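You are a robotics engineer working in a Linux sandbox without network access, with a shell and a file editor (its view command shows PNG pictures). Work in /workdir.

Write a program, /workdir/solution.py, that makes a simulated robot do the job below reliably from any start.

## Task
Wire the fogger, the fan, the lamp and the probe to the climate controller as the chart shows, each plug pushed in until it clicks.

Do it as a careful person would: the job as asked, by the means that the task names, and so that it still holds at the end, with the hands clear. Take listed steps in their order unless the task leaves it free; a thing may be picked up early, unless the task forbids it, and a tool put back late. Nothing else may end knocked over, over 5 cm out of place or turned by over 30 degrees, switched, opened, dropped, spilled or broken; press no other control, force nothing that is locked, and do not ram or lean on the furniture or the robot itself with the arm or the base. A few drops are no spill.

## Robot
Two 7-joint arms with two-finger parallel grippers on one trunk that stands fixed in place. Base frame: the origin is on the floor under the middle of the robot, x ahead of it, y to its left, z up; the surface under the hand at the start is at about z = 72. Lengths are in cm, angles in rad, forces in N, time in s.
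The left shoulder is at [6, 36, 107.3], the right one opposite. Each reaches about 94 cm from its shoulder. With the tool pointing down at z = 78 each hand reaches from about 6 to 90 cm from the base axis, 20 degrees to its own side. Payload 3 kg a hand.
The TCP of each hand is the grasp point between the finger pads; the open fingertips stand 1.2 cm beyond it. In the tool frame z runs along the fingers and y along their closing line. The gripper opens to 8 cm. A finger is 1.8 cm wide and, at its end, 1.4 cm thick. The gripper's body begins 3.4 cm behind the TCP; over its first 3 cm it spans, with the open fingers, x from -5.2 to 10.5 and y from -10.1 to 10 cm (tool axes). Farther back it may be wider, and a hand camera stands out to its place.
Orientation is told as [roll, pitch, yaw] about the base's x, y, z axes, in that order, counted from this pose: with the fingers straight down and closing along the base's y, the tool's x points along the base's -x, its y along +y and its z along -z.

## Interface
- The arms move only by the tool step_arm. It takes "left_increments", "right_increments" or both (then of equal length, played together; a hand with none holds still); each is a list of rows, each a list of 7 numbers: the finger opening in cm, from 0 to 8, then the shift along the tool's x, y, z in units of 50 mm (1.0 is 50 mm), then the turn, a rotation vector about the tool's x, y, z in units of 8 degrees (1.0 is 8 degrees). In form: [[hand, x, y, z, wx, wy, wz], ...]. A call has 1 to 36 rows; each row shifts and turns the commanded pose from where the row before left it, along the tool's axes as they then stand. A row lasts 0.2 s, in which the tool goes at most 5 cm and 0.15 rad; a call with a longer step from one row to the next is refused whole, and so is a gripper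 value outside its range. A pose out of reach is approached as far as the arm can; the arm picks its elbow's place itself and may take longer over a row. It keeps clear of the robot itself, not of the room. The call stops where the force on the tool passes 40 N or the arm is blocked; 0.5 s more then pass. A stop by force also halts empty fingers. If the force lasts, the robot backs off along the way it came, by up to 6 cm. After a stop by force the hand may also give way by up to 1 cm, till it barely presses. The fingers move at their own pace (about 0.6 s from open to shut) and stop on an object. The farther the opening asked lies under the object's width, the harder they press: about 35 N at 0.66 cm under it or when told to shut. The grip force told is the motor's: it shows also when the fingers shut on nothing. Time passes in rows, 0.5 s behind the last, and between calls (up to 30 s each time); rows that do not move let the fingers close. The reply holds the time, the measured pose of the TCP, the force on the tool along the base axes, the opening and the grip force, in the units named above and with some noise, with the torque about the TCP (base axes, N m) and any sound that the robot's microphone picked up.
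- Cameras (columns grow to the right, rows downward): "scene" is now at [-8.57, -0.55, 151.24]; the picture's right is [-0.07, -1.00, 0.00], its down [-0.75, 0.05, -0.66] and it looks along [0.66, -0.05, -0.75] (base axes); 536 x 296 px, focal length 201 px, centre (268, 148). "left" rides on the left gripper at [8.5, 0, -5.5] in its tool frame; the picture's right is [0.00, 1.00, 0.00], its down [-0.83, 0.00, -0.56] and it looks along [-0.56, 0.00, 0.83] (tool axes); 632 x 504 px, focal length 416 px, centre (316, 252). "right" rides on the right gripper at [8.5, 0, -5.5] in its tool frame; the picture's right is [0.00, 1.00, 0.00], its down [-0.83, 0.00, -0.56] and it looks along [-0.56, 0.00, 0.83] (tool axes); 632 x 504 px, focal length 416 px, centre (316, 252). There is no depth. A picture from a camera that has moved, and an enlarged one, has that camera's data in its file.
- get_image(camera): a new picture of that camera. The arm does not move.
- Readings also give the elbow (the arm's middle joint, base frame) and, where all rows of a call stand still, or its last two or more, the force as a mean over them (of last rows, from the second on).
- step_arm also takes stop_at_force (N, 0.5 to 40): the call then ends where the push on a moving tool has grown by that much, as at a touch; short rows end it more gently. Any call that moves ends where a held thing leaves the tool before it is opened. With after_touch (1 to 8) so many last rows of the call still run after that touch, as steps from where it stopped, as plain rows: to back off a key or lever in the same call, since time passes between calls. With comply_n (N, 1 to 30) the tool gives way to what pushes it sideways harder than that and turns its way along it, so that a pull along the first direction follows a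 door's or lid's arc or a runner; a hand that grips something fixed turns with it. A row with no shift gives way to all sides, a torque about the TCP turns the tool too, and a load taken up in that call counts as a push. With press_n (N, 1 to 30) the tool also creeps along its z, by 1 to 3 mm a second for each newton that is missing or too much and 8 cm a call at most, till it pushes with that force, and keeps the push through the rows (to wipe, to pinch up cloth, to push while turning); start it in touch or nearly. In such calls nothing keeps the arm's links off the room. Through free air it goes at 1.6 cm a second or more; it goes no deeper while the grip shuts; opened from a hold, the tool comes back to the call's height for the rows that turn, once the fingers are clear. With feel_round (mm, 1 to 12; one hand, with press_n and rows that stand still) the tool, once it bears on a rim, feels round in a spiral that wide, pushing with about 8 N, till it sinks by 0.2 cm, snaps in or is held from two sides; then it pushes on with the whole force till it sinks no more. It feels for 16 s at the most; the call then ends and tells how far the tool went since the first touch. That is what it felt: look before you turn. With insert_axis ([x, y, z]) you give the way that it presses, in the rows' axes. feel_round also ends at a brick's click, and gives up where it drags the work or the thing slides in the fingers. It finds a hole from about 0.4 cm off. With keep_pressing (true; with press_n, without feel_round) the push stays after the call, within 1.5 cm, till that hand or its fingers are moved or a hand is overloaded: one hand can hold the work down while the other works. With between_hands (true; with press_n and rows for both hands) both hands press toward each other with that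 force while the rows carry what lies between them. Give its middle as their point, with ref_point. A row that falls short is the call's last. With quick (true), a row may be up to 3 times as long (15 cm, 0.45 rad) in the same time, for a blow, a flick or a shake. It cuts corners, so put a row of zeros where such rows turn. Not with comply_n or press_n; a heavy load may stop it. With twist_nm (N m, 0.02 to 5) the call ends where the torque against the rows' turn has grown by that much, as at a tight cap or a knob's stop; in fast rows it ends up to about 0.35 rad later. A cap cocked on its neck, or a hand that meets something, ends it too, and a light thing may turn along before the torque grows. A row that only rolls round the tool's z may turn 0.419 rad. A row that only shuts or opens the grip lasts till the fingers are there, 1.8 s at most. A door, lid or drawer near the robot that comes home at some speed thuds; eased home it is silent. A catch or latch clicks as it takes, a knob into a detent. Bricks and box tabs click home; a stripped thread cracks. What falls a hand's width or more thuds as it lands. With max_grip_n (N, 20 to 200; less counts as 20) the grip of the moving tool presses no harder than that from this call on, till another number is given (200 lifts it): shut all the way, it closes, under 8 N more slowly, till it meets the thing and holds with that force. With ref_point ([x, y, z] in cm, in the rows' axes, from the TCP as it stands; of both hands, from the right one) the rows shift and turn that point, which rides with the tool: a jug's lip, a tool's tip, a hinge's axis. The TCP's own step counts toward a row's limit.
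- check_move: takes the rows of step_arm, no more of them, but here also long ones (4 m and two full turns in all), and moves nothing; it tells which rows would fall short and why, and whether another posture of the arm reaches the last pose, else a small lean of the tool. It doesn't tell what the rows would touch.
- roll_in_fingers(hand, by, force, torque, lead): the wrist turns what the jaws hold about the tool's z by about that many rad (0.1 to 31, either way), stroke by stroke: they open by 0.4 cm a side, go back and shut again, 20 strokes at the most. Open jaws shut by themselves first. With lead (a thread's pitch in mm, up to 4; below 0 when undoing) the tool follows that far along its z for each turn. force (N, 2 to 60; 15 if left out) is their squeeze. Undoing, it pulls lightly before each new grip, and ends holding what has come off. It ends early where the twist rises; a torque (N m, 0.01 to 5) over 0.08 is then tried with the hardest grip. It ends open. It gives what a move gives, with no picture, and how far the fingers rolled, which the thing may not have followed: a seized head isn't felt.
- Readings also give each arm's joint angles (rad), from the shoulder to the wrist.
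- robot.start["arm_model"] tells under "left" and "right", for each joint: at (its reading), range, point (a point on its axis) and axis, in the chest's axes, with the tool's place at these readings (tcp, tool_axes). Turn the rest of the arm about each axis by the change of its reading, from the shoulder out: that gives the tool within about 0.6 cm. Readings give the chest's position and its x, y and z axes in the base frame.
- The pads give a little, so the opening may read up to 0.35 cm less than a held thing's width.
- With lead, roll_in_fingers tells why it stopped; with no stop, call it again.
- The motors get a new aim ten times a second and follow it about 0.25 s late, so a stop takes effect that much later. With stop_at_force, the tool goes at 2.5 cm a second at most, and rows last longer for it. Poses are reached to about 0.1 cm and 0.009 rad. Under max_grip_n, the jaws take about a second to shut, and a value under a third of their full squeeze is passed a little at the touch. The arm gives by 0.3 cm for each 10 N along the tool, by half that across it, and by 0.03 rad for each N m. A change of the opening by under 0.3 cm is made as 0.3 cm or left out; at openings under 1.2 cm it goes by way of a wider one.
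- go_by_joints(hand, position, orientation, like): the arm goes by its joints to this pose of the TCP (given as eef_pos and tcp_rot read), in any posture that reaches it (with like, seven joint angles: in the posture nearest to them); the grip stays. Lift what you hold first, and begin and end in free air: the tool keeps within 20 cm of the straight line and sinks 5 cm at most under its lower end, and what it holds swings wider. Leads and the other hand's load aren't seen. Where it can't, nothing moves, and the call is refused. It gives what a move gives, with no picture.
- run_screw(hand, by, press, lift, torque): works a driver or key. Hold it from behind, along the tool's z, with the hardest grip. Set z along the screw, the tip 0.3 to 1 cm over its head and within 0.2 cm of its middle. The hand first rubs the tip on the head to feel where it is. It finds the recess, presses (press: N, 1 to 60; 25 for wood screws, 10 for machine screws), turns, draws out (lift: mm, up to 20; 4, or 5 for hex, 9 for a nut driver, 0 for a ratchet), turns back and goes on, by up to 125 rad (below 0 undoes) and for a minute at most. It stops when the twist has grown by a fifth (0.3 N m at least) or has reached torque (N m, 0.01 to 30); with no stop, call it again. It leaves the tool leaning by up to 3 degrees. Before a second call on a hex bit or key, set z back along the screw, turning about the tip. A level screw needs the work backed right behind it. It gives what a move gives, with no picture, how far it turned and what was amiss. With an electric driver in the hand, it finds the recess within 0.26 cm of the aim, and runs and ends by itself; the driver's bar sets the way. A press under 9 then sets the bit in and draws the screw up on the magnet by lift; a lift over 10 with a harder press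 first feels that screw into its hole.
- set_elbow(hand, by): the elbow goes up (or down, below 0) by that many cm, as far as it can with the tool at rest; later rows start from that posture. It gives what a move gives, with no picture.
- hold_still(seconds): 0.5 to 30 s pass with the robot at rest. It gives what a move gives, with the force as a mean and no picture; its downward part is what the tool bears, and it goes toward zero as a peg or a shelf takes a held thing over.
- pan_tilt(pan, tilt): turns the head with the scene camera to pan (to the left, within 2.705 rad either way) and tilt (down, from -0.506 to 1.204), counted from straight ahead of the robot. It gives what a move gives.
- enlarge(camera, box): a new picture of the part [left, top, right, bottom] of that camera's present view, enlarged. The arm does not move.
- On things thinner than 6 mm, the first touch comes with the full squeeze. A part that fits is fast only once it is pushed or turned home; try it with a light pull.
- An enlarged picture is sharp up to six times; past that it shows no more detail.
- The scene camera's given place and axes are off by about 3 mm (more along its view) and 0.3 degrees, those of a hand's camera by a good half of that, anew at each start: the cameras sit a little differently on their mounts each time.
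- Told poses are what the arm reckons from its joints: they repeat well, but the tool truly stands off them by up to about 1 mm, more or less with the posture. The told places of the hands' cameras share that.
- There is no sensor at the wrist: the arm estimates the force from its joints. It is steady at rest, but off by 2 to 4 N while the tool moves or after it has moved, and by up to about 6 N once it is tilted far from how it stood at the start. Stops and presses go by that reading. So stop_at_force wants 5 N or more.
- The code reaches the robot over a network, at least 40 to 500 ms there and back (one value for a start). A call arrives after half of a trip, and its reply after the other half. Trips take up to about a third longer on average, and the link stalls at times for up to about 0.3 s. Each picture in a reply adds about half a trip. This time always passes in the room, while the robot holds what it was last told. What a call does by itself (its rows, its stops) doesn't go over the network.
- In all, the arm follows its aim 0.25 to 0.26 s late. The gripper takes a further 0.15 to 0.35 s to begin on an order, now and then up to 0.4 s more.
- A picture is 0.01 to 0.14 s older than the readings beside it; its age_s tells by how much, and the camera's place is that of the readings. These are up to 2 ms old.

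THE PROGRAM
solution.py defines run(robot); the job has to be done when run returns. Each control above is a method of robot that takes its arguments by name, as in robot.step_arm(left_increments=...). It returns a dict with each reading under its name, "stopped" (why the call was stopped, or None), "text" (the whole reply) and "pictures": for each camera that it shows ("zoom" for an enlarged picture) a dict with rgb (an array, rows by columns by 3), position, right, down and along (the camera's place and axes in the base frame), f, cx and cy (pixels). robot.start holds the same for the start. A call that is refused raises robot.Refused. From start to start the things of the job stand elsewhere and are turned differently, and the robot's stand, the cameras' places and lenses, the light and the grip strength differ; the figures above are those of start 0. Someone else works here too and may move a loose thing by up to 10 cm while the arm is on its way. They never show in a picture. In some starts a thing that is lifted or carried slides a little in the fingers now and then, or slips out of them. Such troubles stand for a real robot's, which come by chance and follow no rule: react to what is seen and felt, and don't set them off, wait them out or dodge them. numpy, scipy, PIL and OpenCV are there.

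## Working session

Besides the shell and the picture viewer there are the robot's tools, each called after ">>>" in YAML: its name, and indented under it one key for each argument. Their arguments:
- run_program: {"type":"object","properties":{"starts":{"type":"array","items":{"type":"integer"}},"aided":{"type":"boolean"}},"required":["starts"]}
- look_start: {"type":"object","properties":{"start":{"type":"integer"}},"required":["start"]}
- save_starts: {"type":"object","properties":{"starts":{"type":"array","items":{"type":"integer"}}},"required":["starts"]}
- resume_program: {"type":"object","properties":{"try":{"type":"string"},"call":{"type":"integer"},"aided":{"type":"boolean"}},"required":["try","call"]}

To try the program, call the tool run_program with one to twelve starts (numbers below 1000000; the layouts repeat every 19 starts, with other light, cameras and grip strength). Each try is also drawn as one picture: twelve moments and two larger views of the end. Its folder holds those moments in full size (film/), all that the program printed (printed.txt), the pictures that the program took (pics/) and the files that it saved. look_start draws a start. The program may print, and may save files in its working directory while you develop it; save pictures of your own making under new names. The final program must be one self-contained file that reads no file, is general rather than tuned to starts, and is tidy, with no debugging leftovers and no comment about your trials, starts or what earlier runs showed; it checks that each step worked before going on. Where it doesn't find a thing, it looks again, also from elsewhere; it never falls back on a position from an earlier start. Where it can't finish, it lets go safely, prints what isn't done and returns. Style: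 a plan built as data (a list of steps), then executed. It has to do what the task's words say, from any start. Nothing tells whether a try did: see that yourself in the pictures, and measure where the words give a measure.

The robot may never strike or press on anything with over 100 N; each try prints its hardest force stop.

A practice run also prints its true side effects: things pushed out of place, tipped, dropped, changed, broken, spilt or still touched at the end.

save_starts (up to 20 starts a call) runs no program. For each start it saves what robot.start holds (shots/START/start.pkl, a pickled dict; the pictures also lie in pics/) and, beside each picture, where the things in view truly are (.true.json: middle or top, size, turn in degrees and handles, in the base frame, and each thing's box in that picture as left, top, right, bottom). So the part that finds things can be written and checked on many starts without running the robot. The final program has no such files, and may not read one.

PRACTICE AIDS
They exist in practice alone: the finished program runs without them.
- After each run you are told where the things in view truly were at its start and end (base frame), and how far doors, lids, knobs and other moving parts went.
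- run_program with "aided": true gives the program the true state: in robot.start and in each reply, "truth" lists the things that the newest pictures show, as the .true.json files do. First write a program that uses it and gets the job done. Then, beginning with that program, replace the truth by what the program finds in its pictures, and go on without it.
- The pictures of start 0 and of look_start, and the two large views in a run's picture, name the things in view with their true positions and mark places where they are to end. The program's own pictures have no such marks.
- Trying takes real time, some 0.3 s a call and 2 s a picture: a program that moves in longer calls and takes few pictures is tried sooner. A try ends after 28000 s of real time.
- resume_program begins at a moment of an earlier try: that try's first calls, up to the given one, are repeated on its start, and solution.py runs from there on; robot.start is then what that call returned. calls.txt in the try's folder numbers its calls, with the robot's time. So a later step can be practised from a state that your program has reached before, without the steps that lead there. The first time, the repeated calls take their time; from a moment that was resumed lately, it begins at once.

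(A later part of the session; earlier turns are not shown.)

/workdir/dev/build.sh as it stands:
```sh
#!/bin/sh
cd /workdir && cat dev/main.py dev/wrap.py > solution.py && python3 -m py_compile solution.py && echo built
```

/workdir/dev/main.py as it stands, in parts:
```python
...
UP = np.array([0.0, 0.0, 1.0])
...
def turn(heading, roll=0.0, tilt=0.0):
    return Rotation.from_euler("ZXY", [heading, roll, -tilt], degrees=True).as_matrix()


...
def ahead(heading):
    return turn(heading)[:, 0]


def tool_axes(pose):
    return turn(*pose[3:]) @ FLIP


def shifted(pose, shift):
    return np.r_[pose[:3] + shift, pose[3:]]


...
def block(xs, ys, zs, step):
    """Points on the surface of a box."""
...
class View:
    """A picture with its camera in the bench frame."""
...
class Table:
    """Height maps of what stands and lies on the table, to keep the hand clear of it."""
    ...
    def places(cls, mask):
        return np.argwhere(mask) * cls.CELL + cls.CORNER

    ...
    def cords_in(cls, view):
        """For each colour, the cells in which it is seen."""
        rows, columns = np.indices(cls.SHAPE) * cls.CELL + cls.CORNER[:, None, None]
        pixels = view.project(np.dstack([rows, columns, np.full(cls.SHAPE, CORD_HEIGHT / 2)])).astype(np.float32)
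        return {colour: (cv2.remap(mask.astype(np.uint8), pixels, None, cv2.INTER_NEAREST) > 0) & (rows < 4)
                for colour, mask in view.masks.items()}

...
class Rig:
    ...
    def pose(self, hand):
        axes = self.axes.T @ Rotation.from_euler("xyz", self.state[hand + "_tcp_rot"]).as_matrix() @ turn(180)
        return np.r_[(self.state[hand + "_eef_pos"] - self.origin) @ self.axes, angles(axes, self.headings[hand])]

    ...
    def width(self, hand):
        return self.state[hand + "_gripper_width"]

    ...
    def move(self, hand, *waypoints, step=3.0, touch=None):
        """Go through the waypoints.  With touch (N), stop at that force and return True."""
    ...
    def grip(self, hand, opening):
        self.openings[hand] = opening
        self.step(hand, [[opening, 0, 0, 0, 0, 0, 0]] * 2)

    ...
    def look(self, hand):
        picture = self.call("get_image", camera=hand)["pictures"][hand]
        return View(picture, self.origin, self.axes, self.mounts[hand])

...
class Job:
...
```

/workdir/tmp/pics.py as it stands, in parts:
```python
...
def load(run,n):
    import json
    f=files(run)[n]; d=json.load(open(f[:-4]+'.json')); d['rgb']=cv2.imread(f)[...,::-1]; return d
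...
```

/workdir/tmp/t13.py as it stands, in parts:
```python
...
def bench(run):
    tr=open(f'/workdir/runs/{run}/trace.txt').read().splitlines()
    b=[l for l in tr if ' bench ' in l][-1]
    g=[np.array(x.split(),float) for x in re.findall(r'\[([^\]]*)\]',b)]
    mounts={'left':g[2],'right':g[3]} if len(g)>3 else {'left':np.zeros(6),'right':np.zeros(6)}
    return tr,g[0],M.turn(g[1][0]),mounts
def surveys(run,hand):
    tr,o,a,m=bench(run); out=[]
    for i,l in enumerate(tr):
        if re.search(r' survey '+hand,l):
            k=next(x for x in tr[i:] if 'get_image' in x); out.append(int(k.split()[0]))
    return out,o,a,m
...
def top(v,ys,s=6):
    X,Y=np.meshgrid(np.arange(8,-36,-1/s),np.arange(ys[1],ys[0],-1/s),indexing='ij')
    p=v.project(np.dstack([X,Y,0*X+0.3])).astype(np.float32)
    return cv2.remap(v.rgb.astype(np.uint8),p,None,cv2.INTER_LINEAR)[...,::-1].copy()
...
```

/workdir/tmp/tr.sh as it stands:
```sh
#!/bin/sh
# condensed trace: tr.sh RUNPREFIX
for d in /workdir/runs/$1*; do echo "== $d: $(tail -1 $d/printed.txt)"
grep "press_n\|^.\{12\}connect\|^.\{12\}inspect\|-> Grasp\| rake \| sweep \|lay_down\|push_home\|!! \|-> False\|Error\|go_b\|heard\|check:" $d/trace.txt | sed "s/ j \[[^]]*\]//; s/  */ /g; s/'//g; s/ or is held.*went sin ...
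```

```bash
cd /workdir; sh tmp/tr.sh 021_start3020 150 | grep -v -E "go_b|press|\{25|\{30"; for r in 3020 3040; do echo == $r; n=$(grep -n "passed its limit" runs/021_start$r/trace.txt | head -1 | cut -d: -f1); sed -n "$((n-16)),$((n+1))p" runs/021_start$r/trace.txt | sed -E 's/ +/ /g' | cut -c1-190; done
```

```text
== /workdir/runs/021_start3020: sim 840 s, real 1222 s, 532 calls
 29 44.2 rake green/left Plug(green [1.12 15.4 0.7] [94.6 0 -0] q1.00)
 44 70.9 -> Grasp([-5.61 -68.17 1.6 -34.4 0 45] open 4.8 straight False cost 7.0)
 56 89.1 lay_down yellow/right Plug(yellow [-5.44 -68.29 0.7] [-79.4 0 -0] q0.89)
 67 108.3 connect blue/left
 71 114.0 -> Grasp([-19.15 13.46 1.6 94.59 0 45] open 2.5 straight True cost 0.0)
 93 153.6 connect blue/right
 97 157.2 -> Grasp([-14.22 -42.58 1.98 -87.54 0 45] open 2.5 straight True cost 1.5)
 126 200.9 -> Grasp([-13.18 -8.72 1.98 77.05 0 45] open 2.5 straight True cost 1.5)
 134 214.6 lay_down yellow/left Plug(yellow [-12.96 -7.78 0.7] [77.05 0 -0] q0.96)
 137 219.0 !! the left arm was stopped: stopped in row 3 (left hand): the held thing left the tool; th
 145 230.3 -> Grasp([-13.35 -5.13 1.98 66.3 0 45] open 2.5 straight True cost 1.5)
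 153 243.5 lay_down yellow/left Plug(yellow [-12.96 -4.25 0.7] [66.3 0 -0] q0.62)
 157 249.5 !! a cord holds back the yellow plug for the LIGHT socket
 166 265.1 -> Grasp([-13.06 -5.07 1.98 72.68 0 45] open 3.2 straight True cost 2.0)
 169 269.7 sweep yellow/left Plug(yellow [-12.61 -4.11 0.7] [65.98 0 0] q0.94) blue
 177 283.3 !! the left arm was stopped: stopped in row 2 (left hand): the force on the tool passed its limit at 58 N (the readings are from after the 
 190 304.7 . step l 2 [-9.36 -0.38 8.97 50.45 -3.54 41.12] F [-0.3, -0.6, 1.4] w 7.62 el 115 heard: pop
 195 309.5 -> Grasp([-13.05 -4.74 1.98 80.37 0 45] open 2.5 straight True cost 1.5)
 203 322.7 lay_down yellow/left Plug(yellow [-12.89 -3.79 0.7] [80.37 0 -0] q0.94)
 217 345.4 connect red/left
 221 350.5 -> Grasp([-6.51 16.1 1.6 7.13 0 45] open 5.6 straight False cost 7.7)
 221 350.5 rake red/left Plug(red [-6.3 16.13 0.7] [62.13 0 -0] q0.98)
 235 373.5 -> Grasp([-6.88 15.76 1.6 17.36 0 45] open 4.8 straight False cost 7.4)
 257 416.0 connect red/right
 261 420.1 -> Grasp([-19 -49.09 1.6 -99.63 0 45] open 2.5 straight True cost 0.0)
 295 477.6 connect yellow/left
 299 482.8 -> Grasp([-22.04 -0.57 1.6 103.48 0 45] open 2.5 straight True cost 0.0)
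 322 522.0 connect yellow/right
 326 526.2 -> Grasp([-15.81 -58.13 1.6 -90.21 0 45] open 2.5 straight True cost 0.0)
 351 567.6 connect green/left
 355 572.0 -> Grasp([-2.48 14.41 1.32 86.82 0 0] open 2.5 straight False cost 5.0)
 363 586.6 lay_down green/left Plug(green [-2.48 14.41 0.7] [86.82 0 -0] q1.00)
 375 606.3 -> Grasp([-16.3 8.97 1.6 105.21 0 45] open 2.5 straight True cost 0.0)
 399 647.1 inspect
 402 649.3 -> False
 408 653.9 -> False
 411 656.3 -> False
 421 666.9 -> Grasp([-9.67 3.26 1.98 43.81 0 45] open 2.5 straight True cost 1.5)
 424 672.1 sweep blue/left Plug(blue [-8.99 3.99 0.7] [45.85 0 0] q0.90) green
 435 689.0 -> Grasp([-9.66 3.28 1.98 46.59 0 45] open 2.5 straight True cost 1.5)
 438 693.5 sweep blue/left Plug(blue [-9.02 3.97 0.7] [45.69 0 0] q0.88) green
 449 711.0 -> Grasp([-9.68 3.28 1.98 46.65 0 45] open 2.5 straight True cost 1.5)
 452 715.6 sweep blue/left Plug(blue [-9.01 3.96 0.7] [46.21 0 0] q0.82) green
 462 731.6 rake blue/left Plug(blue [-2.7 0.11 0.7] [19.58 0 -0] q0.97)
 473 752.1 rake blue/left Plug(blue [-2.74 0.09 0.7] [20.81 0 -0] q0.99)
 484 774.0 rake blue/left Plug(blue [-4.79 0.19 0.7] [12.76 0 0] q0.89)
 496 794.7 -> Grasp([-8.49 1.93 1.98 28.98 0 45] open 2.5 straight True cost 1.5)
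== 3020
 165 265.1 -> (red/left, red/right)
 165 265.1 due_before green/left
 165 265.1 -> (red/left, red/right, yellow/left, yellow/right)
 165 265.1 best_grasp yellow/left Plug(yellow [-12.67 -4.19 0.7] [64.68 -0 -0] q0.91)
 166 265.1 -> Grasp([-13.06 -5.07 1.98 72.68 0 45] open 3.2 straight True cost 2.0)
 166 265.1 hover yellow/left Plug(yellow [-12.67 -4.19 0.7] [64.68 -0 -0] q0.91) Grasp([-13.06 -5.07 1.98 72.68 0 45] open 3.2 straight True cost 2.0)
 168 269.7 . step l 10 [-13.01 -5.07 9.02 72.61 -0.24 44.81] F [-0.4, 1.0, 2.0] w 3.22 j [0.6 0.7 0.1 1.9 -0.9 1.2 -0.6] el 112 
 169 269.7 . get_image {'camera': 'left'}
 169 269.7 lead_across View Plug(yellow [-12.61 -4.11 0.7] [65.98 0 0] q0.94) -2.65 1.50
 169 269.7 -> blue
 169 269.7 sweep yellow/left Plug(yellow [-12.61 -4.11 0.7] [65.98 0 0] q0.94) blue
 172 272.9 . step l 4 [-9.89 -2.45 8.51 49.75 0.28 44.86] F [-1.8, 0.5, 1.4] w 0.0 j [0.6 0.6 0.1 2 -1.2 0.9 -0.7] el 114 
 173 276.8 . step l 14 {'stop_at_force': 5} [-9.67 -2.57 1.87 50.24 0.08 45.09] F [0.1, 2.0, 2.3] w 0.0 j [0.6 0.8 0 1.9 -1.2 0.9 -0.6] el 112 ommanded pose now lies on the row's line, as fa
 174 279.5 . step l 11 {'stop_at_force': 7} [-11.45 0.47 1.86 50.11 -0.16 44.98] F [1.8, 0.3, 2.4] w 0.0 j [0.6 0.7 0 2 -1.3 0.8 -0.6] el 113 ommanded pose now lies on the row's line, as far
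 175 281.4 . step l 5 [-10.97 0.63 8.52 49.84 -0.2 44.69] F [19.0, -1.9, -14.3] w 0.0 j [0.5 0.5 0 2.1 -1.2 0.8 -0.7] el 115 
 177 283.3 . step l 10 [-10.55 0.8 9.59 52.01 -0.71 43.03] F [18.4, -2.6, -15.1] w 0.0 j [0.5 0.5 0 2.1 -1.2 0.8 -0.7] el 115 s are from after the stop); the commanded pose is now the measur
 177 283.3 !! the left arm was stopped: stopped in row 2 (left hand): the force on the tool passed its limit at 58 N (the readings are from after the stop); the commanded pose is now the mea
 177 283.3 !! the left arm was stopped: stopped in row 2 (left hand): the force on the tool passed its limit at 58 N (the readings are from after the stop); the commanded pose is now the mea
== 3040
 313 408.2 connect green/left
 313 408.2 try_connecting green/left
 313 408.2 survey left (0, 0, 0)
 314 409.8 . step r 5 [-16.95 -59.01 35.96 -89.88 0 33.8] F [1.3, 2.0, -0.7] w 2.61 j [0.6 -0.1 -0.4 2.2 -0.6 1.3 -1.1] el 45 
 315 411.4 . step l 5 [-17.04 -2.08 36.12 90.16 -0.24 34.03] F [-0.9, 2.0, 0.6] w 7.98 j [0.7 0.1 -0.2 2 -0.5 1.4 -0.9] el 112 
 316 411.4 . get_image {'camera': 'left'}
 316 411.4 Plug(green [-6.69 9.6 0.7] [105.85 -0 -0] q0.91) 
 316 411.4 plug_at_socket View green/left
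 316 411.4 best_grasp green/left Plug(green [-6.69 9.6 0.7] [105.85 -0 -0] q0.91)
 317 411.4 -> Grasp([-6.69 9.6 1.32 120.85 0 0] open 3.2 straight False cost 6.0)
 317 411.4 hover green/left Plug(green [-6.69 9.6 0.7] [105.85 -0 -0] q0.91) Grasp([-6.69 9.6 1.32 120.85 0 0] open 3.2 straight False cost 6.0)
 319 415.2 . step l 11 [-6.72 9.67 8.21 120.81 0.23 0.11] F [0.2, -1.3, 2.2] w 3.18 j [0.2 0.6 -0.2 2 0.2 0.6 -1.1] el 113 
 320 415.2 . get_image {'camera': 'left'}
 320 415.2 lead_across View Plug(green [-6.67 9.55 0.7] [106.34 -0 0] q0.90) -2.65 0.45
 320 415.2 pick green/left Plug(green [-6.69 9.6 0.7] [105.85 -0 -0] q0.91) Plug(green [-6.67 9.55 0.7] [106.34 -0 0] q0.90) Grasp([-6.69 9.6 1.32 120.85 0 0] open 3.2 straight False cost 6.
 321 418.6 . step l 15 {'stop_at_force': 6} [-6.67 9.54 2.69 120.81 0.11 0.11] F [-0.3, 0.0, 0.9] w 3.18 j [0.2 0.7 -0.1 1.9 0.2 0.5 -1.1] el 113 s are from after the stop); the commanded po
 321 418.6 !! the left arm was stopped: stopped in row 13 (left hand): the force on the tool passed its limit at 40 N (the readings are from after the stop); the commanded pose is now the me
 321 418.6 !! the left arm was stopped: stopped in row 13 (left hand): the force on the tool passed its limit at 40 N (the readings are from after the stop); the commanded pose is now the me
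```

```bash
cd /workdir; python3 tmp/pics.py 021_start3020 125 133 152 169 194 202 220 354 420; cp tmp/a.png tmp/b.png; python3 tmp/pics.py 021_start3040 316 320 329; awk '($1>=177 && $1<=193)' runs/021_start3020/trace.txt | sed -E 's/ j \[[^]]*\]//; s/ +/ /g' | cut -c1-120;  awk '($1>=321 && $1<=345)' runs/021_start3040/trace.txt | sed -E 's/ j \[[^]]*\]//; s/ +/ /g' | grep -E "step|Grasp" | cut -c1-120 | head -14
```

```text
 177 283.3 . step l 10 [-10.55 0.8 9.59 52.01 -0.71 43.03] F [18.4, -2.6, -15.1] w 0.0 el 115 s are from after the stop)
 177 283.3 !! the left arm was stopped: stopped in row 2 (left hand): the force on the tool passed its limit at 58 N (th
 177 283.3 !! the left arm was stopped: stopped in row 2 (left hand): the force on the tool passed its limit at 58 N (th
 177 283.3 recover left
 177 283.3 check_hold left
 177 283.3 back_off left
 177 283.3 lower left
 177 283.3 release left
 177 283.3 disengage left
 178 284.7 . step l 5 {'stop_at_force': 7} [-10.27 0.89 9.51 51.85 -0.84 42.58] F [10.9, -3.9, -8.6] w 0.0 el 116 ommand
 179 285.9 . step l 1 {'stop_at_force': 7} [-10.4 0.81 8.8 51.98 -0.76 42.8] F [4.1, -2.3, -3.0] w 0.0 el 115 
 180 288.0 . step l 2 [-10.16 0.53 8.65 51.77 -1.18 42.52] F [12.4, -6.9, -8.2] w 1.79 el 115 
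 181 289.5 . step l 6 {'stop_at_force': 7} [-9.91 0.44 8.98 51.31 -1.57 42.13] F [9.5, -4.7, -6.4] w 1.83 el 115 ommande
 182 290.7 . step l 1 {'stop_at_force': 7} [-10.08 0.42 8.18 51.69 -1.4 42.24] F [4.0, -4.1, -1.6] w 1.9 el 115 
 183 292.6 . step l 2 [-9.81 0.05 8.1 51.42 -2.18 41.75] F [13.8, -8.5, -6.5] w 3.7 el 115 
 184 294.2 . step l 6 {'stop_at_force': 7} [-9.49 -0.07 8.71 50.93 -2.61 41.65] F [11.7, -6.9, -7.1] w 3.74 el 115 omman
 185 295.5 . step l 1 {'stop_at_force': 7} [-9.71 -0.1 7.91 51.12 -2.39 41.76] F [7.0, -6.3, -2.3] w 3.79 el 115 
 186 298.4 . step l 2 [-9.32 -0.65 7.83 50.97 -3.42 41] F [10.5, -5.9, -4.9] w 5.59 el 115 
 187 299.8 . step l 7 {'stop_at_force': 7} [-9.14 -0.69 8.2 50.31 -3.85 41.02] F [8.4, -6.1, -4.7] w 5.61 el 115 ommande
 188 301.0 . step l 1 {'stop_at_force': 7} [-9.3 -0.7 7.36 50.64 -3.72 41.13] F [4.9, -6.7, -1.3] w 5.66 el 115 
 189 303.5 . step l 2 [-8.98 -1.15 7.34 50.53 -4.8 40.57] F [11.1, -6.9, -3.6] w 7.41 el 115 
 190 304.7 . step l 2 [-9.36 -0.38 8.97 50.45 -3.54 41.12] F [-0.3, -0.6, 1.4] w 7.62 el 115 heard: pop
 192 307.9 . step l 10 [-17.01 -2.21 35.98 90.02 0.24 34.09] F [1.5, 0.8, -0.5] w 7.62 el 120 
 192 307.9 escape left
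 192 307.9 move_next_out left 
 192 307.9 survey left
 193 309.5 . step l 1 [-16.97 -2.02 36 89.99 -0.24 34.09] F [0.4, 0.3, 0.4] w 7.99 el 120 
 321 418.6 . step l 15 {'stop_at_force': 6} [-6.67 9.54 2.69 120.81 0.11 0.11] F [-0.3, 0.0, 0.9] w 3.18 el 113 s are fr
 322 423.7 . step l 12 {'stop_at_force': 7} [-6.65 9.52 13.99 120.81 0.23 0.11] F [0.7, -0.3, -0.7] w 3.18 el 113 
 324 426.5 . step l 10 [-17.05 -2.09 35.98 90.23 -0.14 33.8] F [0.5, 2.1, 0.7] w 3.18 el 112 
 325 427.8 . step l 1 [-16.94 -1.96 35.96 89.71 -0.14 34.21] F [-0.2, 1.4, 1.5] w 8.01 el 112 
 327 427.8 -> Grasp([-6.65 9.72 1.32 131.29 0 0] open 4.0 straight False cost 6.7)
 327 427.8 hover green/left Plug(green [-6.65 9.72 0.7] [106.29 -0 -0] q1.00) Grasp([-6.65 9.72 1.32 131.29 0 0] open 4.
 329 431.9 . step l 12 [-6.77 9.7 8.31 131.41 0.17 -0.11] F [0.0, -1.3, 1.2] w 3.99 el 113 
 330 431.9 pick green/left Plug(green [-6.65 9.72 0.7] [106.29 -0 -0] q1.00) Plug(green [-6.62 9.46 0.7] [106.03 -0 0] q
 331 435.8 . step l 16 {'stop_at_force': 6} [-6.62 9.59 1.33 131.35 -0.23 0.4] F [-0.5, 0.5, 1.4] w 3.99 el 113 
 332 437.2 . step l 2 [-6.62 9.58 1.32 131.35 -0.23 0.4] F [-0.4, 0.3, 1.4] w 1.32 el 113 
 333 439.6 . step l 2 {'stop_at_force': 10.0} [-6.63 9.61 5.79 131.35 -0.23 0.4] F [0.0, 0.2, 0.0] w 1.32 el 113 
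 338 444.4 . step l 6 {'stop_at_force': 10.0} [-16.05 7.91 5.36 118.29 0.23 0.29] F [2.1, 0.2, 1.4] w 1.32 el 113 
 339 445.6 . step l 3 [-16.08 8.01 2.52 118.91 -0.11 0.11] F [0.3, -1.2, 1.6] w 1.32 el 113 
 340 446.7 . step l 3 {'stop_at_force': 6} [-16.02 7.93 1.33 118.28 0 0.8] F [1.0, -0.9, 0.3] w 1.32 el 112 
```

View /workdir/tmp/b.png

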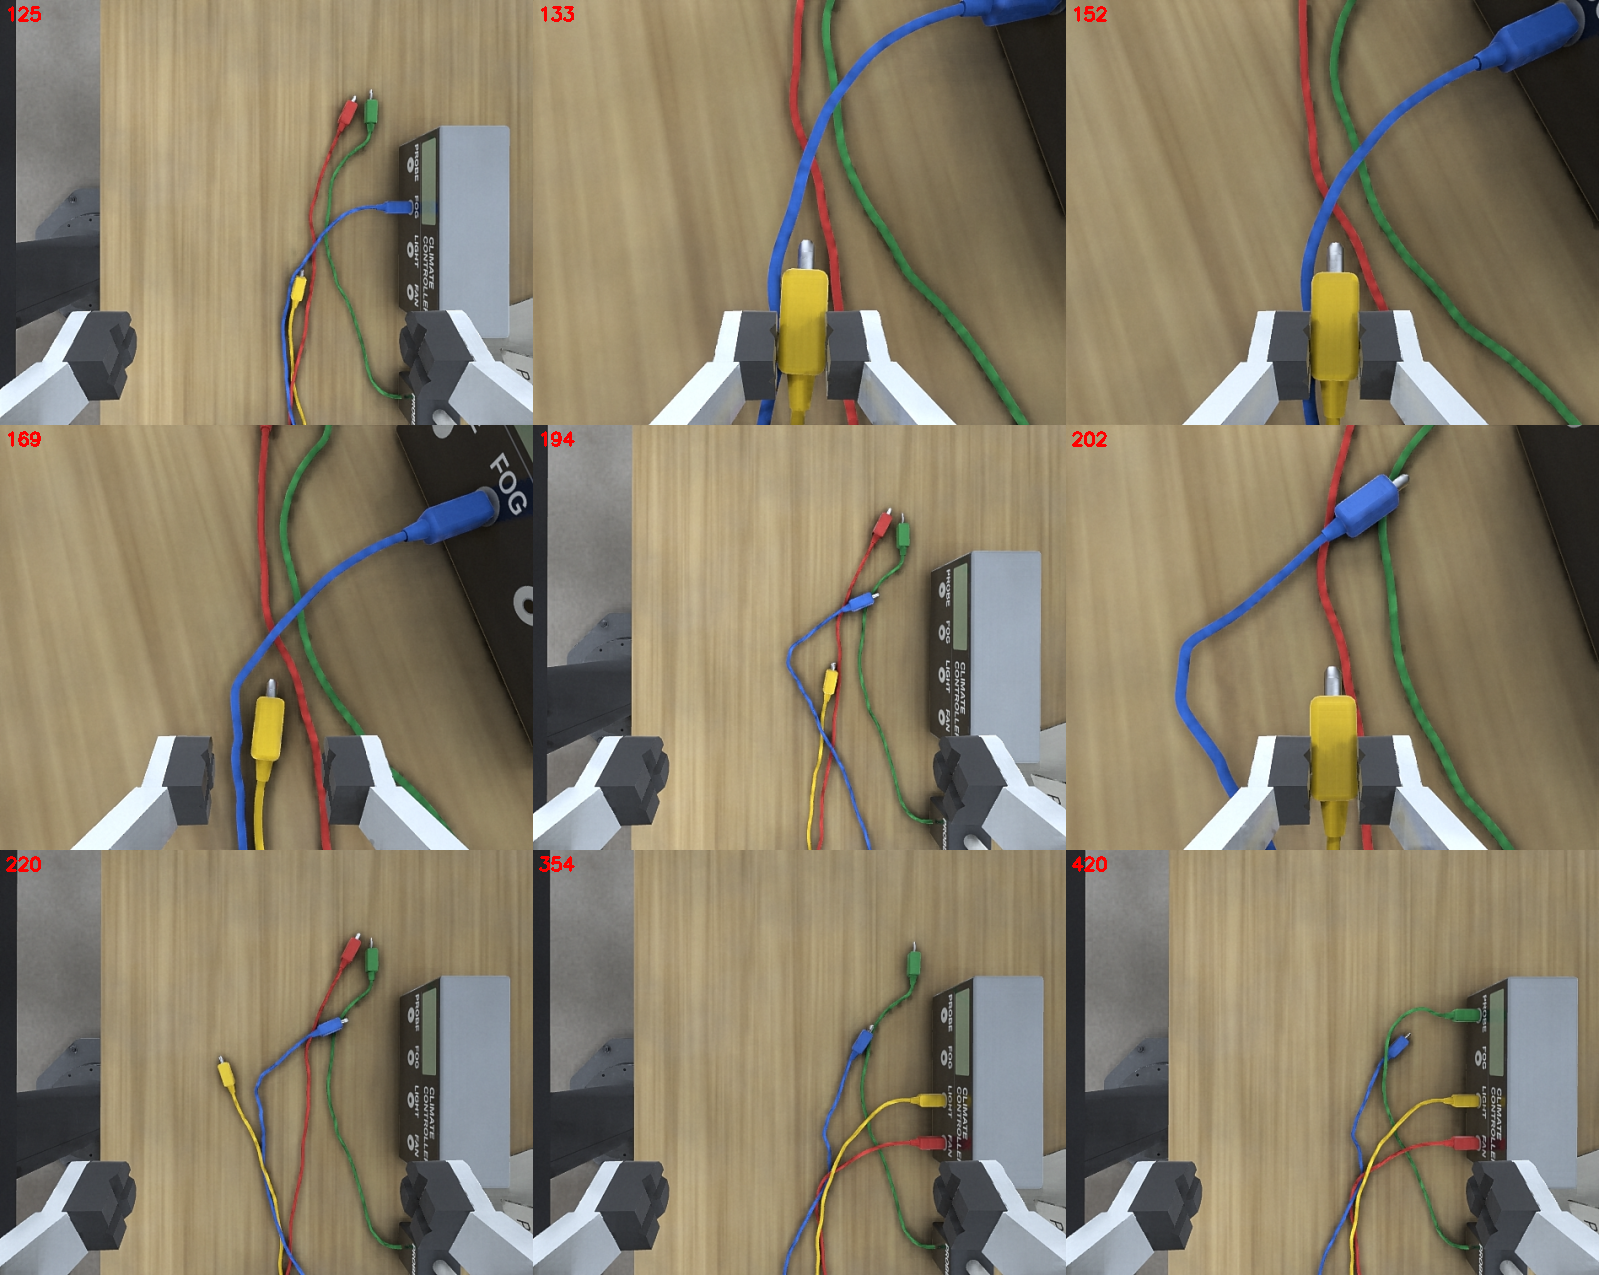

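View /workdir/tmp/a.png

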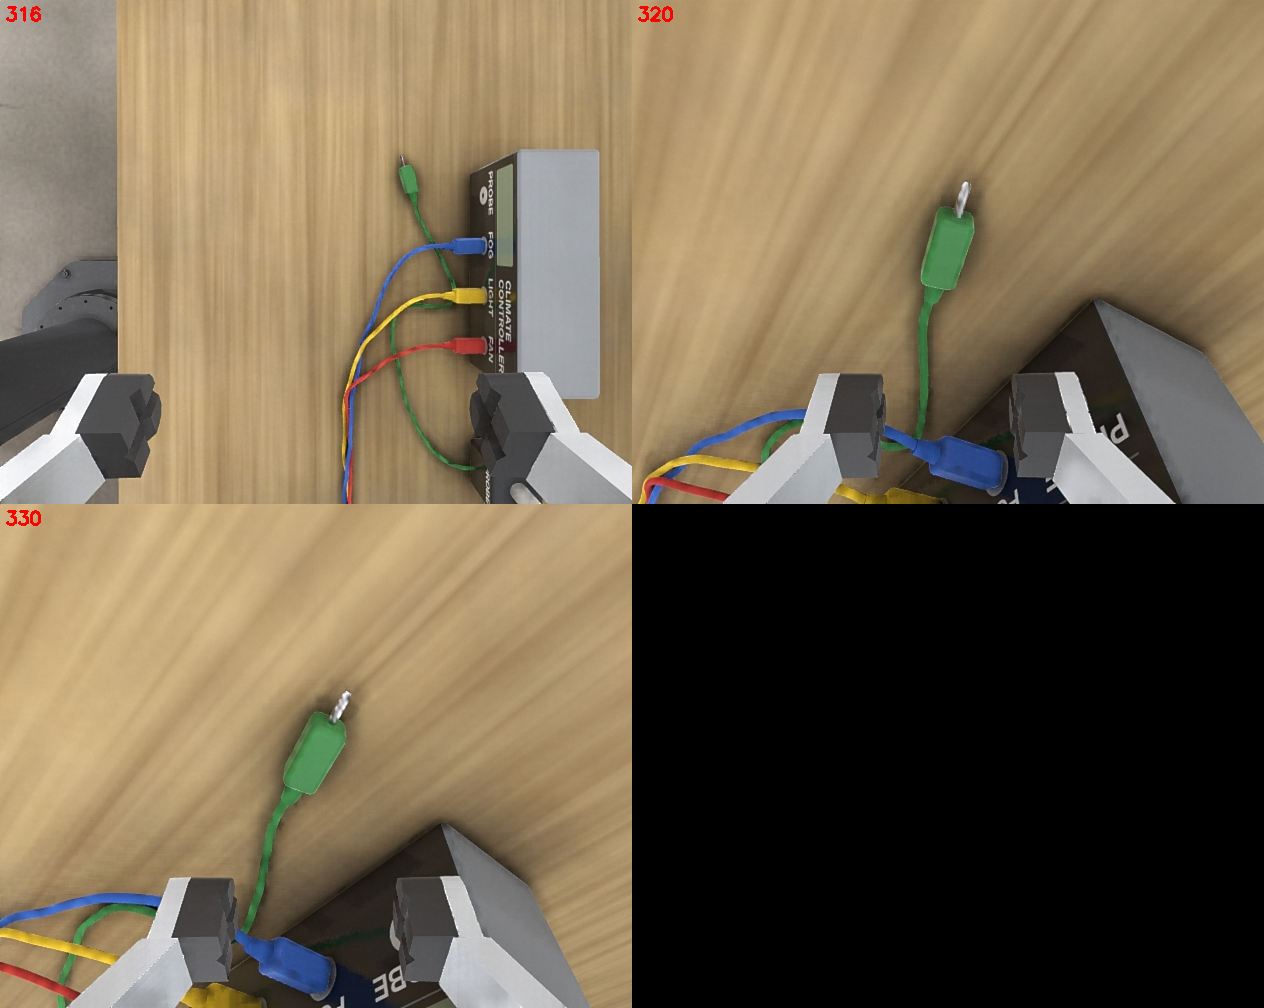

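```bash
cd /workdir
cat > tmp/t16.py <<'EOF'
import glob,re,os,sys,numpy as np
sys.path[:0]=['/workdir/dev']
import main as M
pts=np.vstack([M.block((0,7),(-10.5,10.5),(0,11),0.3)])
best={}
for d in sorted(glob.glob('/workdir/runs/0[12][0-9]_start*')):
    if not os.path.exists(d+'/trace.txt') or d.split('/')[-1][:3]<'019': continue
    seen=False
    for l in open(d+'/trace.txt'):
        if 'make_room' in l: seen=True
        m=re.search(r'\. step l .*?\[([^\]]*)\] F',l)
        if m and seen:
            p=np.array(m.group(1).split(),float)
            if p[2]>4 or p[0]<-13: continue
            t=(pts-p[:3])@M.tool_axes(p); t=t[np.abs(t[:,1])<9.5]
            for z in range(-14,-3):
                s=t[(t[:,2]>=z)&(t[:,2]<z+1)]
                for sg in (1,-1):
                    x=s[s[:,0]*sg>0,0]*sg
                    if len(x) and x.min()<best.get((z,sg),(99,))[0]: best[z,sg]=(round(x.min(),2),round(abs(s[s[:,0]*sg>0][x.argmin(),1]),1),d.split('start')[1],l.split()[0])
for z in range(-4,-15,-1): print(z,best.get((z,1)),best.get((z,-1)))
EOF
python3 tmp/t16.py; for d in runs/01[5-9]_start* runs/02*_start*; do s=${d##*start}; printf "L%02d %s " $((s % 19)) $s; grep -E "^ *[0-9]+ +[0-9.]+ +(sweep|rake|lay_down) |^ *[0-9]+ +[0-9.]+ +recover" $d/trace.txt | awk '{split($4,a,"/"); printf "%s ", ($3=="recover"? "!!" : toupper(substr($3,1,1)) substr(a[1],1,1) (a[2]=="left"?"":"R"))}'; echo; done | sort | grep -v 3002 | awk '{k=$1; $1=""; a[k]=a[k] " |" $0} END{for(k in a) print k a[k]}' | sort
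```

```text
-4 (np.float64(2.87), np.float64(8.2), '3013', '303') (np.float64(2.58), np.float64(6.2), '3040', '321')
-5 (np.float64(2.87), np.float64(8.2), '3013', '303') (np.float64(2.58), np.float64(6.2), '3040', '321')
-6 (np.float64(2.87), np.float64(8.2), '3013', '303') (np.float64(2.58), np.float64(6.2), '3040', '321')
-7 (np.float64(2.87), np.float64(8.2), '3013', '303') (np.float64(2.58), np.float64(6.2), '3040', '321')
-8 (np.float64(2.87), np.float64(8.2), '3013', '303') (np.float64(2.58), np.float64(6.2), '3040', '321')
-9 (np.float64(2.86), np.float64(8.2), '3013', '303') (np.float64(2.58), np.float64(6.2), '3040', '321')
-10 (np.float64(2.86), np.float64(8.2), '3013', '303') (np.float64(2.61), np.float64(5.6), '3032', '56')
-11 None (np.float64(4.95), np.float64(6.0), '3016', '314')
-12 None (np.float64(4.64), np.float64(6.0), '3016', '314')
-13 None (np.float64(5.77), np.float64(6.0), '3016', '314')
-14 None (np.float64(8.44), np.float64(0.0), '3016', '314')
L00 | 3021 Ly Rg Rg Lg RrR LrR Lg | 3040 Ly Rg Lg RrR LrR !! Lg
L01 | 20 !! SyR LyR Lg | 3003 LyR LrR Lg
L02 | 3004 Ry Ly LbR RyR LyR SrR Lg | 3023 Lb Ry Ly LbR RyR RyR LyR RyR RyR LyR Rg Lg Ly !! Sy
L03 | 22 Rg Lg | 3005 Lg
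L04 | 3006 Lg Lg | 3025 Lg
L05 | 3007 Lb LyR LbR Lg | 5 LyR RbR RbR LbR Lg
L06 | 2001 Ry Ly LyR LbR !! !! !! Lg | 3008 Ry Ly LyR LbR Lg | 3027 Ry Ly LyR RbR LbR Lg
L07 | 2002 LbR !! Sy !! Ry !! Sy Ry !! Lg | 3009 Lg | 7 Lb Lg
L08 | 2003 RbR LyR Lb !! LbR !! Lg !! | 27 RbR LbR LyR !! !! !! Lb Lg | 3010 RbR LbR LyR Lb Lg
L09 | 2004 Rg !! !! Lg Sb Lb !! !! !! Lr !! LrR !! | 3011 Rg Rg Lg Rb Rb Lb LbR | 3030 Rg Rg !! Rb Lb Lg !! | 3068 Rg Rg Lg Rb Rb Lb Lg | 9 !! Rg Rb Lb LbR Lg
L10 | 10 RbR LbR !! Lg | 3012 Lb Rg RbR LbR Lg
L11 | 3013 Lg Ry Ry Ly LyR Sb Lg !! Sg Sg Lg !! Sg Lg !! Sg Lg Lg Lg | 3032 Lg !! Lg Ry Ry Ly LyR | 3051 Lg !! Lg Ry Ry Ly LyR Ly | 3070 Lg Ry Ry !! Ly LyR Lb Ly
L12 | 1000 Ly Lg | 12 Ly Lg | 3014 Ly Lg
L13 | 1001 Lg | 13 Lg | 3015 Lg
L14 | 3016 Ry Ly RyR LyR Lg
L15 | 3017 Ry Ly LyR Lg | 34 Ry Ly LyR !! Sb Lg
L16 | 3018 Lb Ry Ly RyR RyR LyR Lr Lg | 35 Lb Ry !! Ly RyR LrR RyR LyR SbR Lr Lg
L17 | 3019 Ry Ly RyR LyR Lg
L18 | 3020 Rg LyR Ly !! Ly !! Sy !! Ly Rr Lg Sb Sb Sb Rb Rb Rb | 37 Rg LyR LbR !! Sy Ly Lr Lg
```

```bash
cd /workdir; grep " bench " runs/021_start3020/trace.txt | tail -1; sed -n '172,177p' runs/021_start3020/calls.txt; cat > tmp/exp20.py <<'EOF'

def run(robot):
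    import re
    from PIL import Image
    job = Job(robot); rig = job.rig; h = "left"
    rig.origin, rig.axes, rig.bench_known = np.array(ORIGIN), turn(HEAD), True
    rig.headings[h] = 50; rig.openings[h] = 0.0
    def rep(tag):
        print(tag, np.round(rig.pose(h), 1), rig.state["left_force"], rig.width(h)); rig.look(h)
    low = rig.pose(h); rep("start")
    print(rig.move(h, shifted(low, UP * 8), step=1.8, touch=10)); rep("up")
    rig.move(h, shifted(low, UP * 0.6), step=2.1); rep("down")
    print(rig.move(h, shifted(low, UP * 0.6 - 3 * ahead(low[3])), step=0.5, touch=7)); rep("back")
    print(rig.move(h, shifted(rig.pose(h), UP * 9), step=1.8, touch=10)); rep("up")
    rig.move(h, shifted(low, UP * 0.6), step=2.1)
    rig.grip(h, 3.0); rep("open")
    print(rig.move(h, shifted(rig.pose(h), UP * 9), step=1.8, touch=10)); rep("up")
EOF
python3 - <<'EOF'
import re
l=[x for x in open('/workdir/runs/021_start3020/trace.txt') if ' bench ' in x][-1]
g=[list(map(float,x.split())) for x in re.findall(r'\[([^\]]*)\]',l)]
open('/workdir/tmp/pre20.py','w').write(f"\nORIGIN={g[0]}\nHEAD={g[1][0]}\n")
EOF
cat dev/main.py tmp/pre20.py tmp/exp20.py > solution.py
```

```text
  27   43.1   bench [68.55 13.06 72] [0.24 0 -0] [0.07 -0.07 -0.08 0.04 0.08 -0.14] [-0.01 -0.16 0.17 -0.07 -0.22 0.27]
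172 272.9 s step_arm
173 276.8 s step_arm
174 279.5 s step_arm
175 281.4 s step_arm
176 281.7 s check_move
177 283.3 s step_arm
```

>>> resume_program:
  try: "021_start3020"
  call: 174

```text
start 3020: the program ran to its end; ended at 300 s after 14 calls; force stops 0; side effects: none; picture: runs/022_start3020/film.png
truly, at the start (base frame, cm): blue lead middle [51.2, -1.0, 72.3]; blue plug middle [49.2, 27.3, 72.7], turned 5.0 degrees; blue plug middle [54.3, -29.2, 72.7], turned -174.0 degrees; yellow lead middle [57.5, -23.8, 72.2]; yellow plug middle [51.9, 7.6, 72.7], turned 1.0 degrees; yellow plug middle [63.1, -55.2, 72.7], turned -170.0 degrees; red lead middle [55.3, -7.2, 72.3]; red plug middle [62.1, 27.4, 72.7], turned -11.0 degrees; red plug middle [48.2, -41.8, 72.7], turned 168.0 degrees; green lead middle [65.0, 8.5, 72.4]; green plug middle [69.5, 28.6, 72.7], turned 5.0 degrees; wiring chart middle [90.1, -16.8, 90.3], turned -70.0 degrees
truly, at the end (base frame, cm): blue lead middle [56.6, -3.3, 73.0]; blue plug middle [59.9, 18.2, 73.2], turned -71.0 degrees; yellow lead middle [53.1, -22.5, 72.2]; yellow plug middle [55.6, 9.3, 72.7], turned -11.0 degrees; yellow plug middle [52.4, -54.3, 72.7], turned -174.0 degrees; red lead middle [54.9, -5.2, 72.3]; red plug middle [62.1, 29.1, 72.7], turned -27.0 degrees; red plug middle [48.7, -40.1, 72.7], turned 168.0 degrees; green lead middle [62.2, 8.0, 72.4]; green plug middle [64.8, 28.0, 72.7], turned 0.0 degrees; wiring chart middle [90.1, -16.8, 90.3], turned -70.0 degrees
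start [-11.4   0.5   1.9  50.1  -0.2  45. ] [1.8, 0.3, 2.4] 0.0
True
up [-11.2   0.6   6.5  50.   -0.2  45. ] [5.6, -0.8, -1.8] 0.0
down [-11.7   0.4   2.6  50.2  -0.1  45.1] [1.8, -0.3, 2.7] 0.0
True
back [-12.4  -0.5   2.5  50.1  -0.1  45.1] [-0.2, 0.7, 0.1] 0.0
True
up [-12.1  -0.4   7.   49.7  -0.2  44.9] [5.8, 0.9, -2.0] 0.0
open [-11.8   0.2   2.6  50.5  -0.3  44.9] [0.8, -3.5, 1.5] 2.95
False
up [-11.7   0.4  11.5  50.4  -0.2  45. ] [-1.1, 1.2, 1.0] 3.0
```

```bash
cd /workdir; python3 - <<'EOF'
import glob,cv2,numpy as np,os
F=sorted(f for f in glob.glob('/workdir/runs/022_start3020/pics/*left.png')); print([os.path.basename(f) for f in F])
ims=[cv2.resize(cv2.imread(f),(400,319),interpolation=cv2.INTER_AREA) for f in F[-7:]]; ims.append(ims[0]*0)
cv2.imwrite('/workdir/tmp/a.png',np.vstack([np.hstack(ims[:4]),np.hstack(ims[4:])]))
EOF
```

```text
['208_left.png', '211_left.png', '213_left.png', '215_left.png', '217_left.png', '220_left.png', '223_left.png']
```

View /workdir/tmp/a.png

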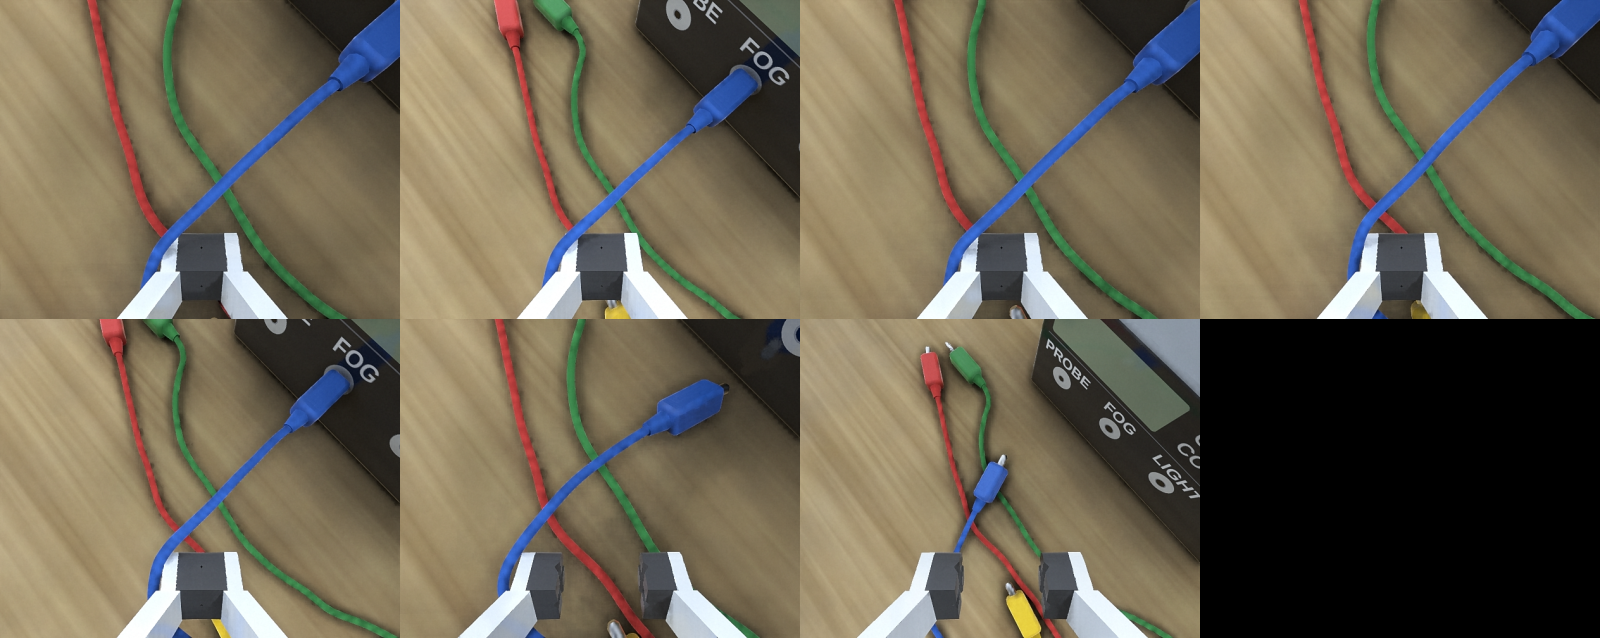

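```bash
cd /workdir; sh dev/build.sh; sh tmp/tr.sh 021_start3023 130 | grep -v -E "go_b|press|\{25|\{30|Grasp"; python3 - <<'EOF'
import sys; sys.path[:0]=['/workdir/dev','/workdir/tmp']
import t13,cv2,numpy as np,main as M,pics
ims=[]
for hand,ys in (('left',(-24,28)),('right',(-74,-22))):
    ns,o,a,m=t13.surveys('021_start3023',hand); row=[]
    for n in ns:
        im=t13.top(M.View(pics.load('021_start3023',n),o,a,m[hand]),ys,5)[:180]; cv2.putText(im,str(n),(5,16),0,0.55,(0,0,255),2); ims.append((n,im))
ims=[i for n,i in sorted(ims,key=lambda p:p[0])]
while len(ims)%6: ims.append(ims[0]*0)
cv2.imwrite('/workdir/tmp/a.png',np.vstack([np.hstack(ims[i:i+6]) for i in range(0,len(ims),6)]))
EOF
```

```text
built
== /workdir/runs/021_start3023: sim 817 s, real 1192 s, 519 calls
 38 50.6 lay_down blue/left Plug(blue [-7.79 9.64 0.7] [89.84 0 -0] q1.00)
 50 65.1 rake yellow/left Plug(yellow [-5.36 -2.65 0.7] [89.97 0 0] q0.99)
 70 98.2 lay_down yellow/left Plug(yellow [-8.96 -2.9 0.7] [96.85 0 -0] q0.93)
 93 133.0 lay_down blue/right Plug(blue [-7.46 -44.68 0.7] [-88.2 0 -0] q0.94)
 105 150.8 rake yellow/right Plug(yellow [-3.72 -59.56 0.7] [-88.35 0 -0] q0.99)
 124 176.8 rake yellow/right Plug(yellow [-7.44 -60.02 0.7] [-96.32 0 -0] q1.00)
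 151 215.7 lay_down yellow/right Plug(yellow [-11.08 -60.19 0.7] [-102.32 0 -0] q1.00)
 162 234.3 connect blue/left
 189 273.8 connect blue/right
 224 338.8 rake yellow/right Plug(yellow [-0.77 -54.15 0.7] [-87.34 0 -0] q0.98)
 238 361.8 rake yellow/right Plug(yellow [-1.33 -54.38 0.7] [-66.14 0 -0] q0.85)
 264 401.4 lay_down yellow/right Plug(yellow [-3.67 -53.29 0.7] [-48 0 0] q0.93)
 276 421.6 connect red/left
 305 480.1 connect red/right
 340 531.8 rake green/left Plug(green [-2.59 14.27 0.7] [90.58 0 -0] q0.96)
 361 568.6 lay_down green/left Plug(green [-4.33 13.52 0.7] [60.21 0 -0] q0.95)
 375 594.6 connect yellow/left
 387 618.5 lay_down yellow/left Plug(yellow [-19.39 7.26 0.7] [90.5 0 0] q0.90)
 404 648.5 !! a cord is caught with the yellow plug for the LIGHT socket
 416 667.2 sweep yellow/left Plug(yellow [-22.98 8.56 0.7] [87.06 0 0] q0.81) green
 450 723.9 connect yellow/right
 479 767.4 connect green/left
 507 809.0 inspect
```

View /workdir/tmp/a.png

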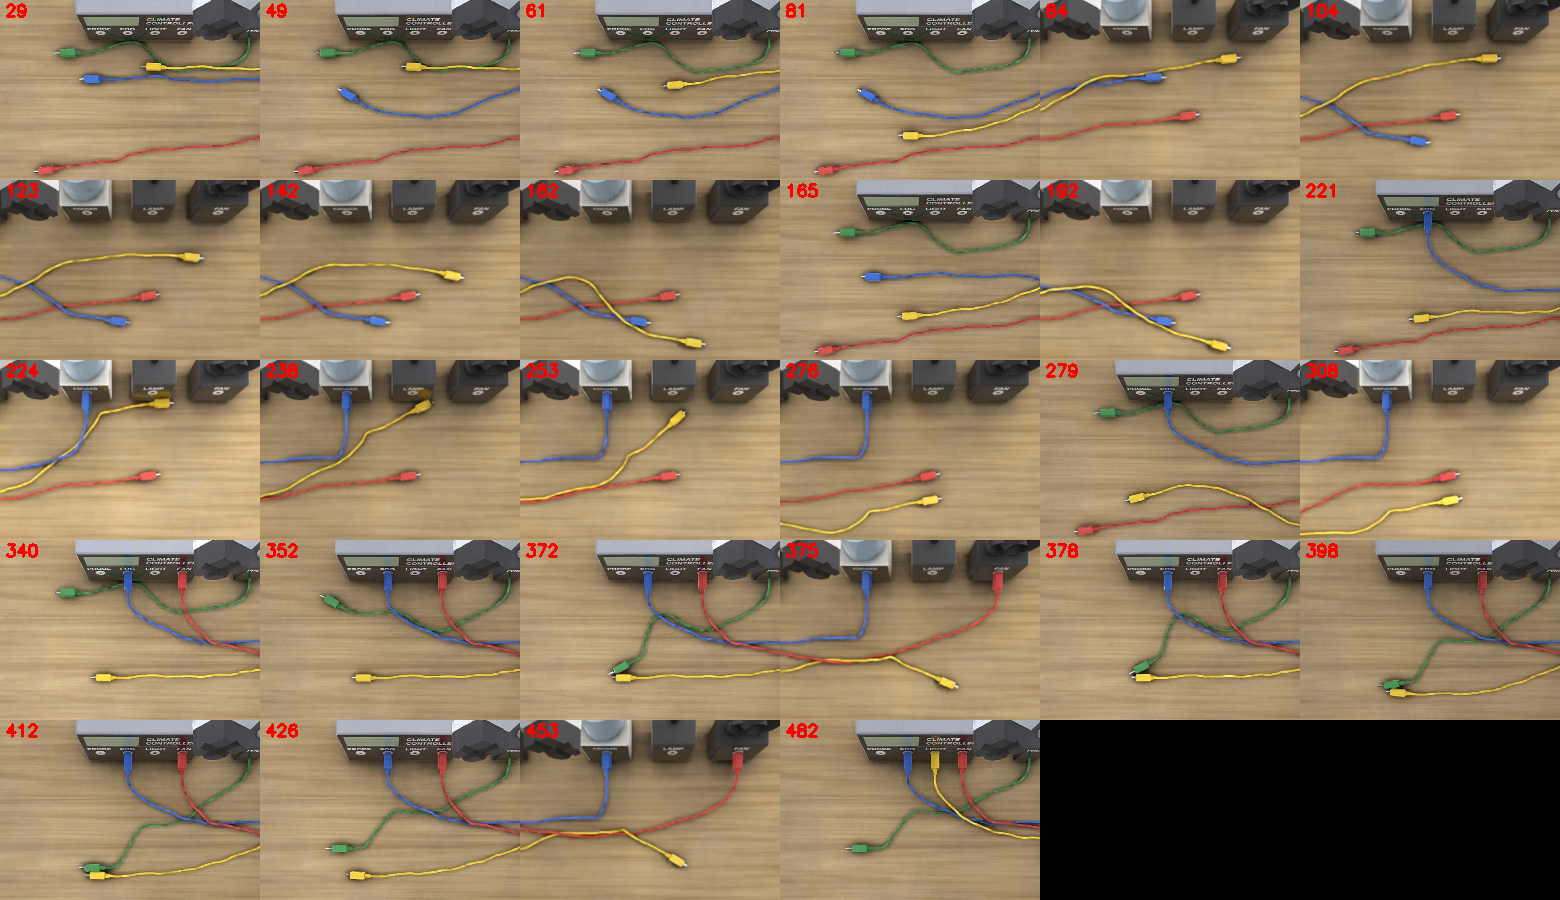

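```bash
cd /workdir; cat > tmp/t17.py <<'EOF'
import sys,re,glob,os
sys.path[:0]=['/workdir/dev','/workdir/tmp']
import numpy as np, cv2, main as M, pics, t13
s=8; im=np.full((36*s,104*s,3),255,np.uint8); im2=im.copy(); P=lambda p:(int((28-p[1])*s),int((2-p[0])*s))
for d in sorted(glob.glob('/workdir/runs/01[89]_start*')+glob.glob('/workdir/runs/02[01]_start*')):
    run=os.path.basename(d)
    if run=='018_start3002': continue
    tr,o,a,m=t13.bench(run)
    for who,c,img in (('red/left','blue',im),('red/right','blue',im),('yellow/left','red',im2),('yellow/right','red',im2)):
        i=next(k for k,l in enumerate(tr) if ' connect '+who in l); hand=who.split('/')[1]
        n=int(next(x for x in tr[i:] if 'get_image' in x).split()[0])
        v=M.View(pics.load(run,n),o,a,m[hand]); pts=M.Table.places(M.Table.cords_in(v)[c])[::25]
        for p in pts: cv2.circle(img,P(p),0,(255,120,0) if c=='blue' else (60,60,255),-1)
        g=next((re.search(r'best_grasp \S+ Plug\(\w+ \[([^\]]*)\]',l) for l in tr[i:] if 'best_grasp' in l)); p=np.array(g.group(1).split(),float)
        g=next(l for l in tr[i:] if '-> Grasp' in l); crowded=' 1.98 ' in g or ' 1.94 ' in g
        cv2.circle(img,P(p),4,(0,0,0) if crowded else (0,160,0),-1)
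out=np.vstack([im,im2])
for k in (0,1):
    for x in (-10,-15,-20): cv2.line(out,(0,k*36*s+(2-x)*s),(104*s,k*36*s+(2-x)*s),(180,180,180),1)
for y in range(-70,30,10): cv2.putText(out,str(y),(P((0,y))[0]-8,12),0,0.4,(0,0,0),1)
cv2.imwrite('/workdir/tmp/a.png',out)
EOF
python3 tmp/t17.py
```

```text
(no output)
```

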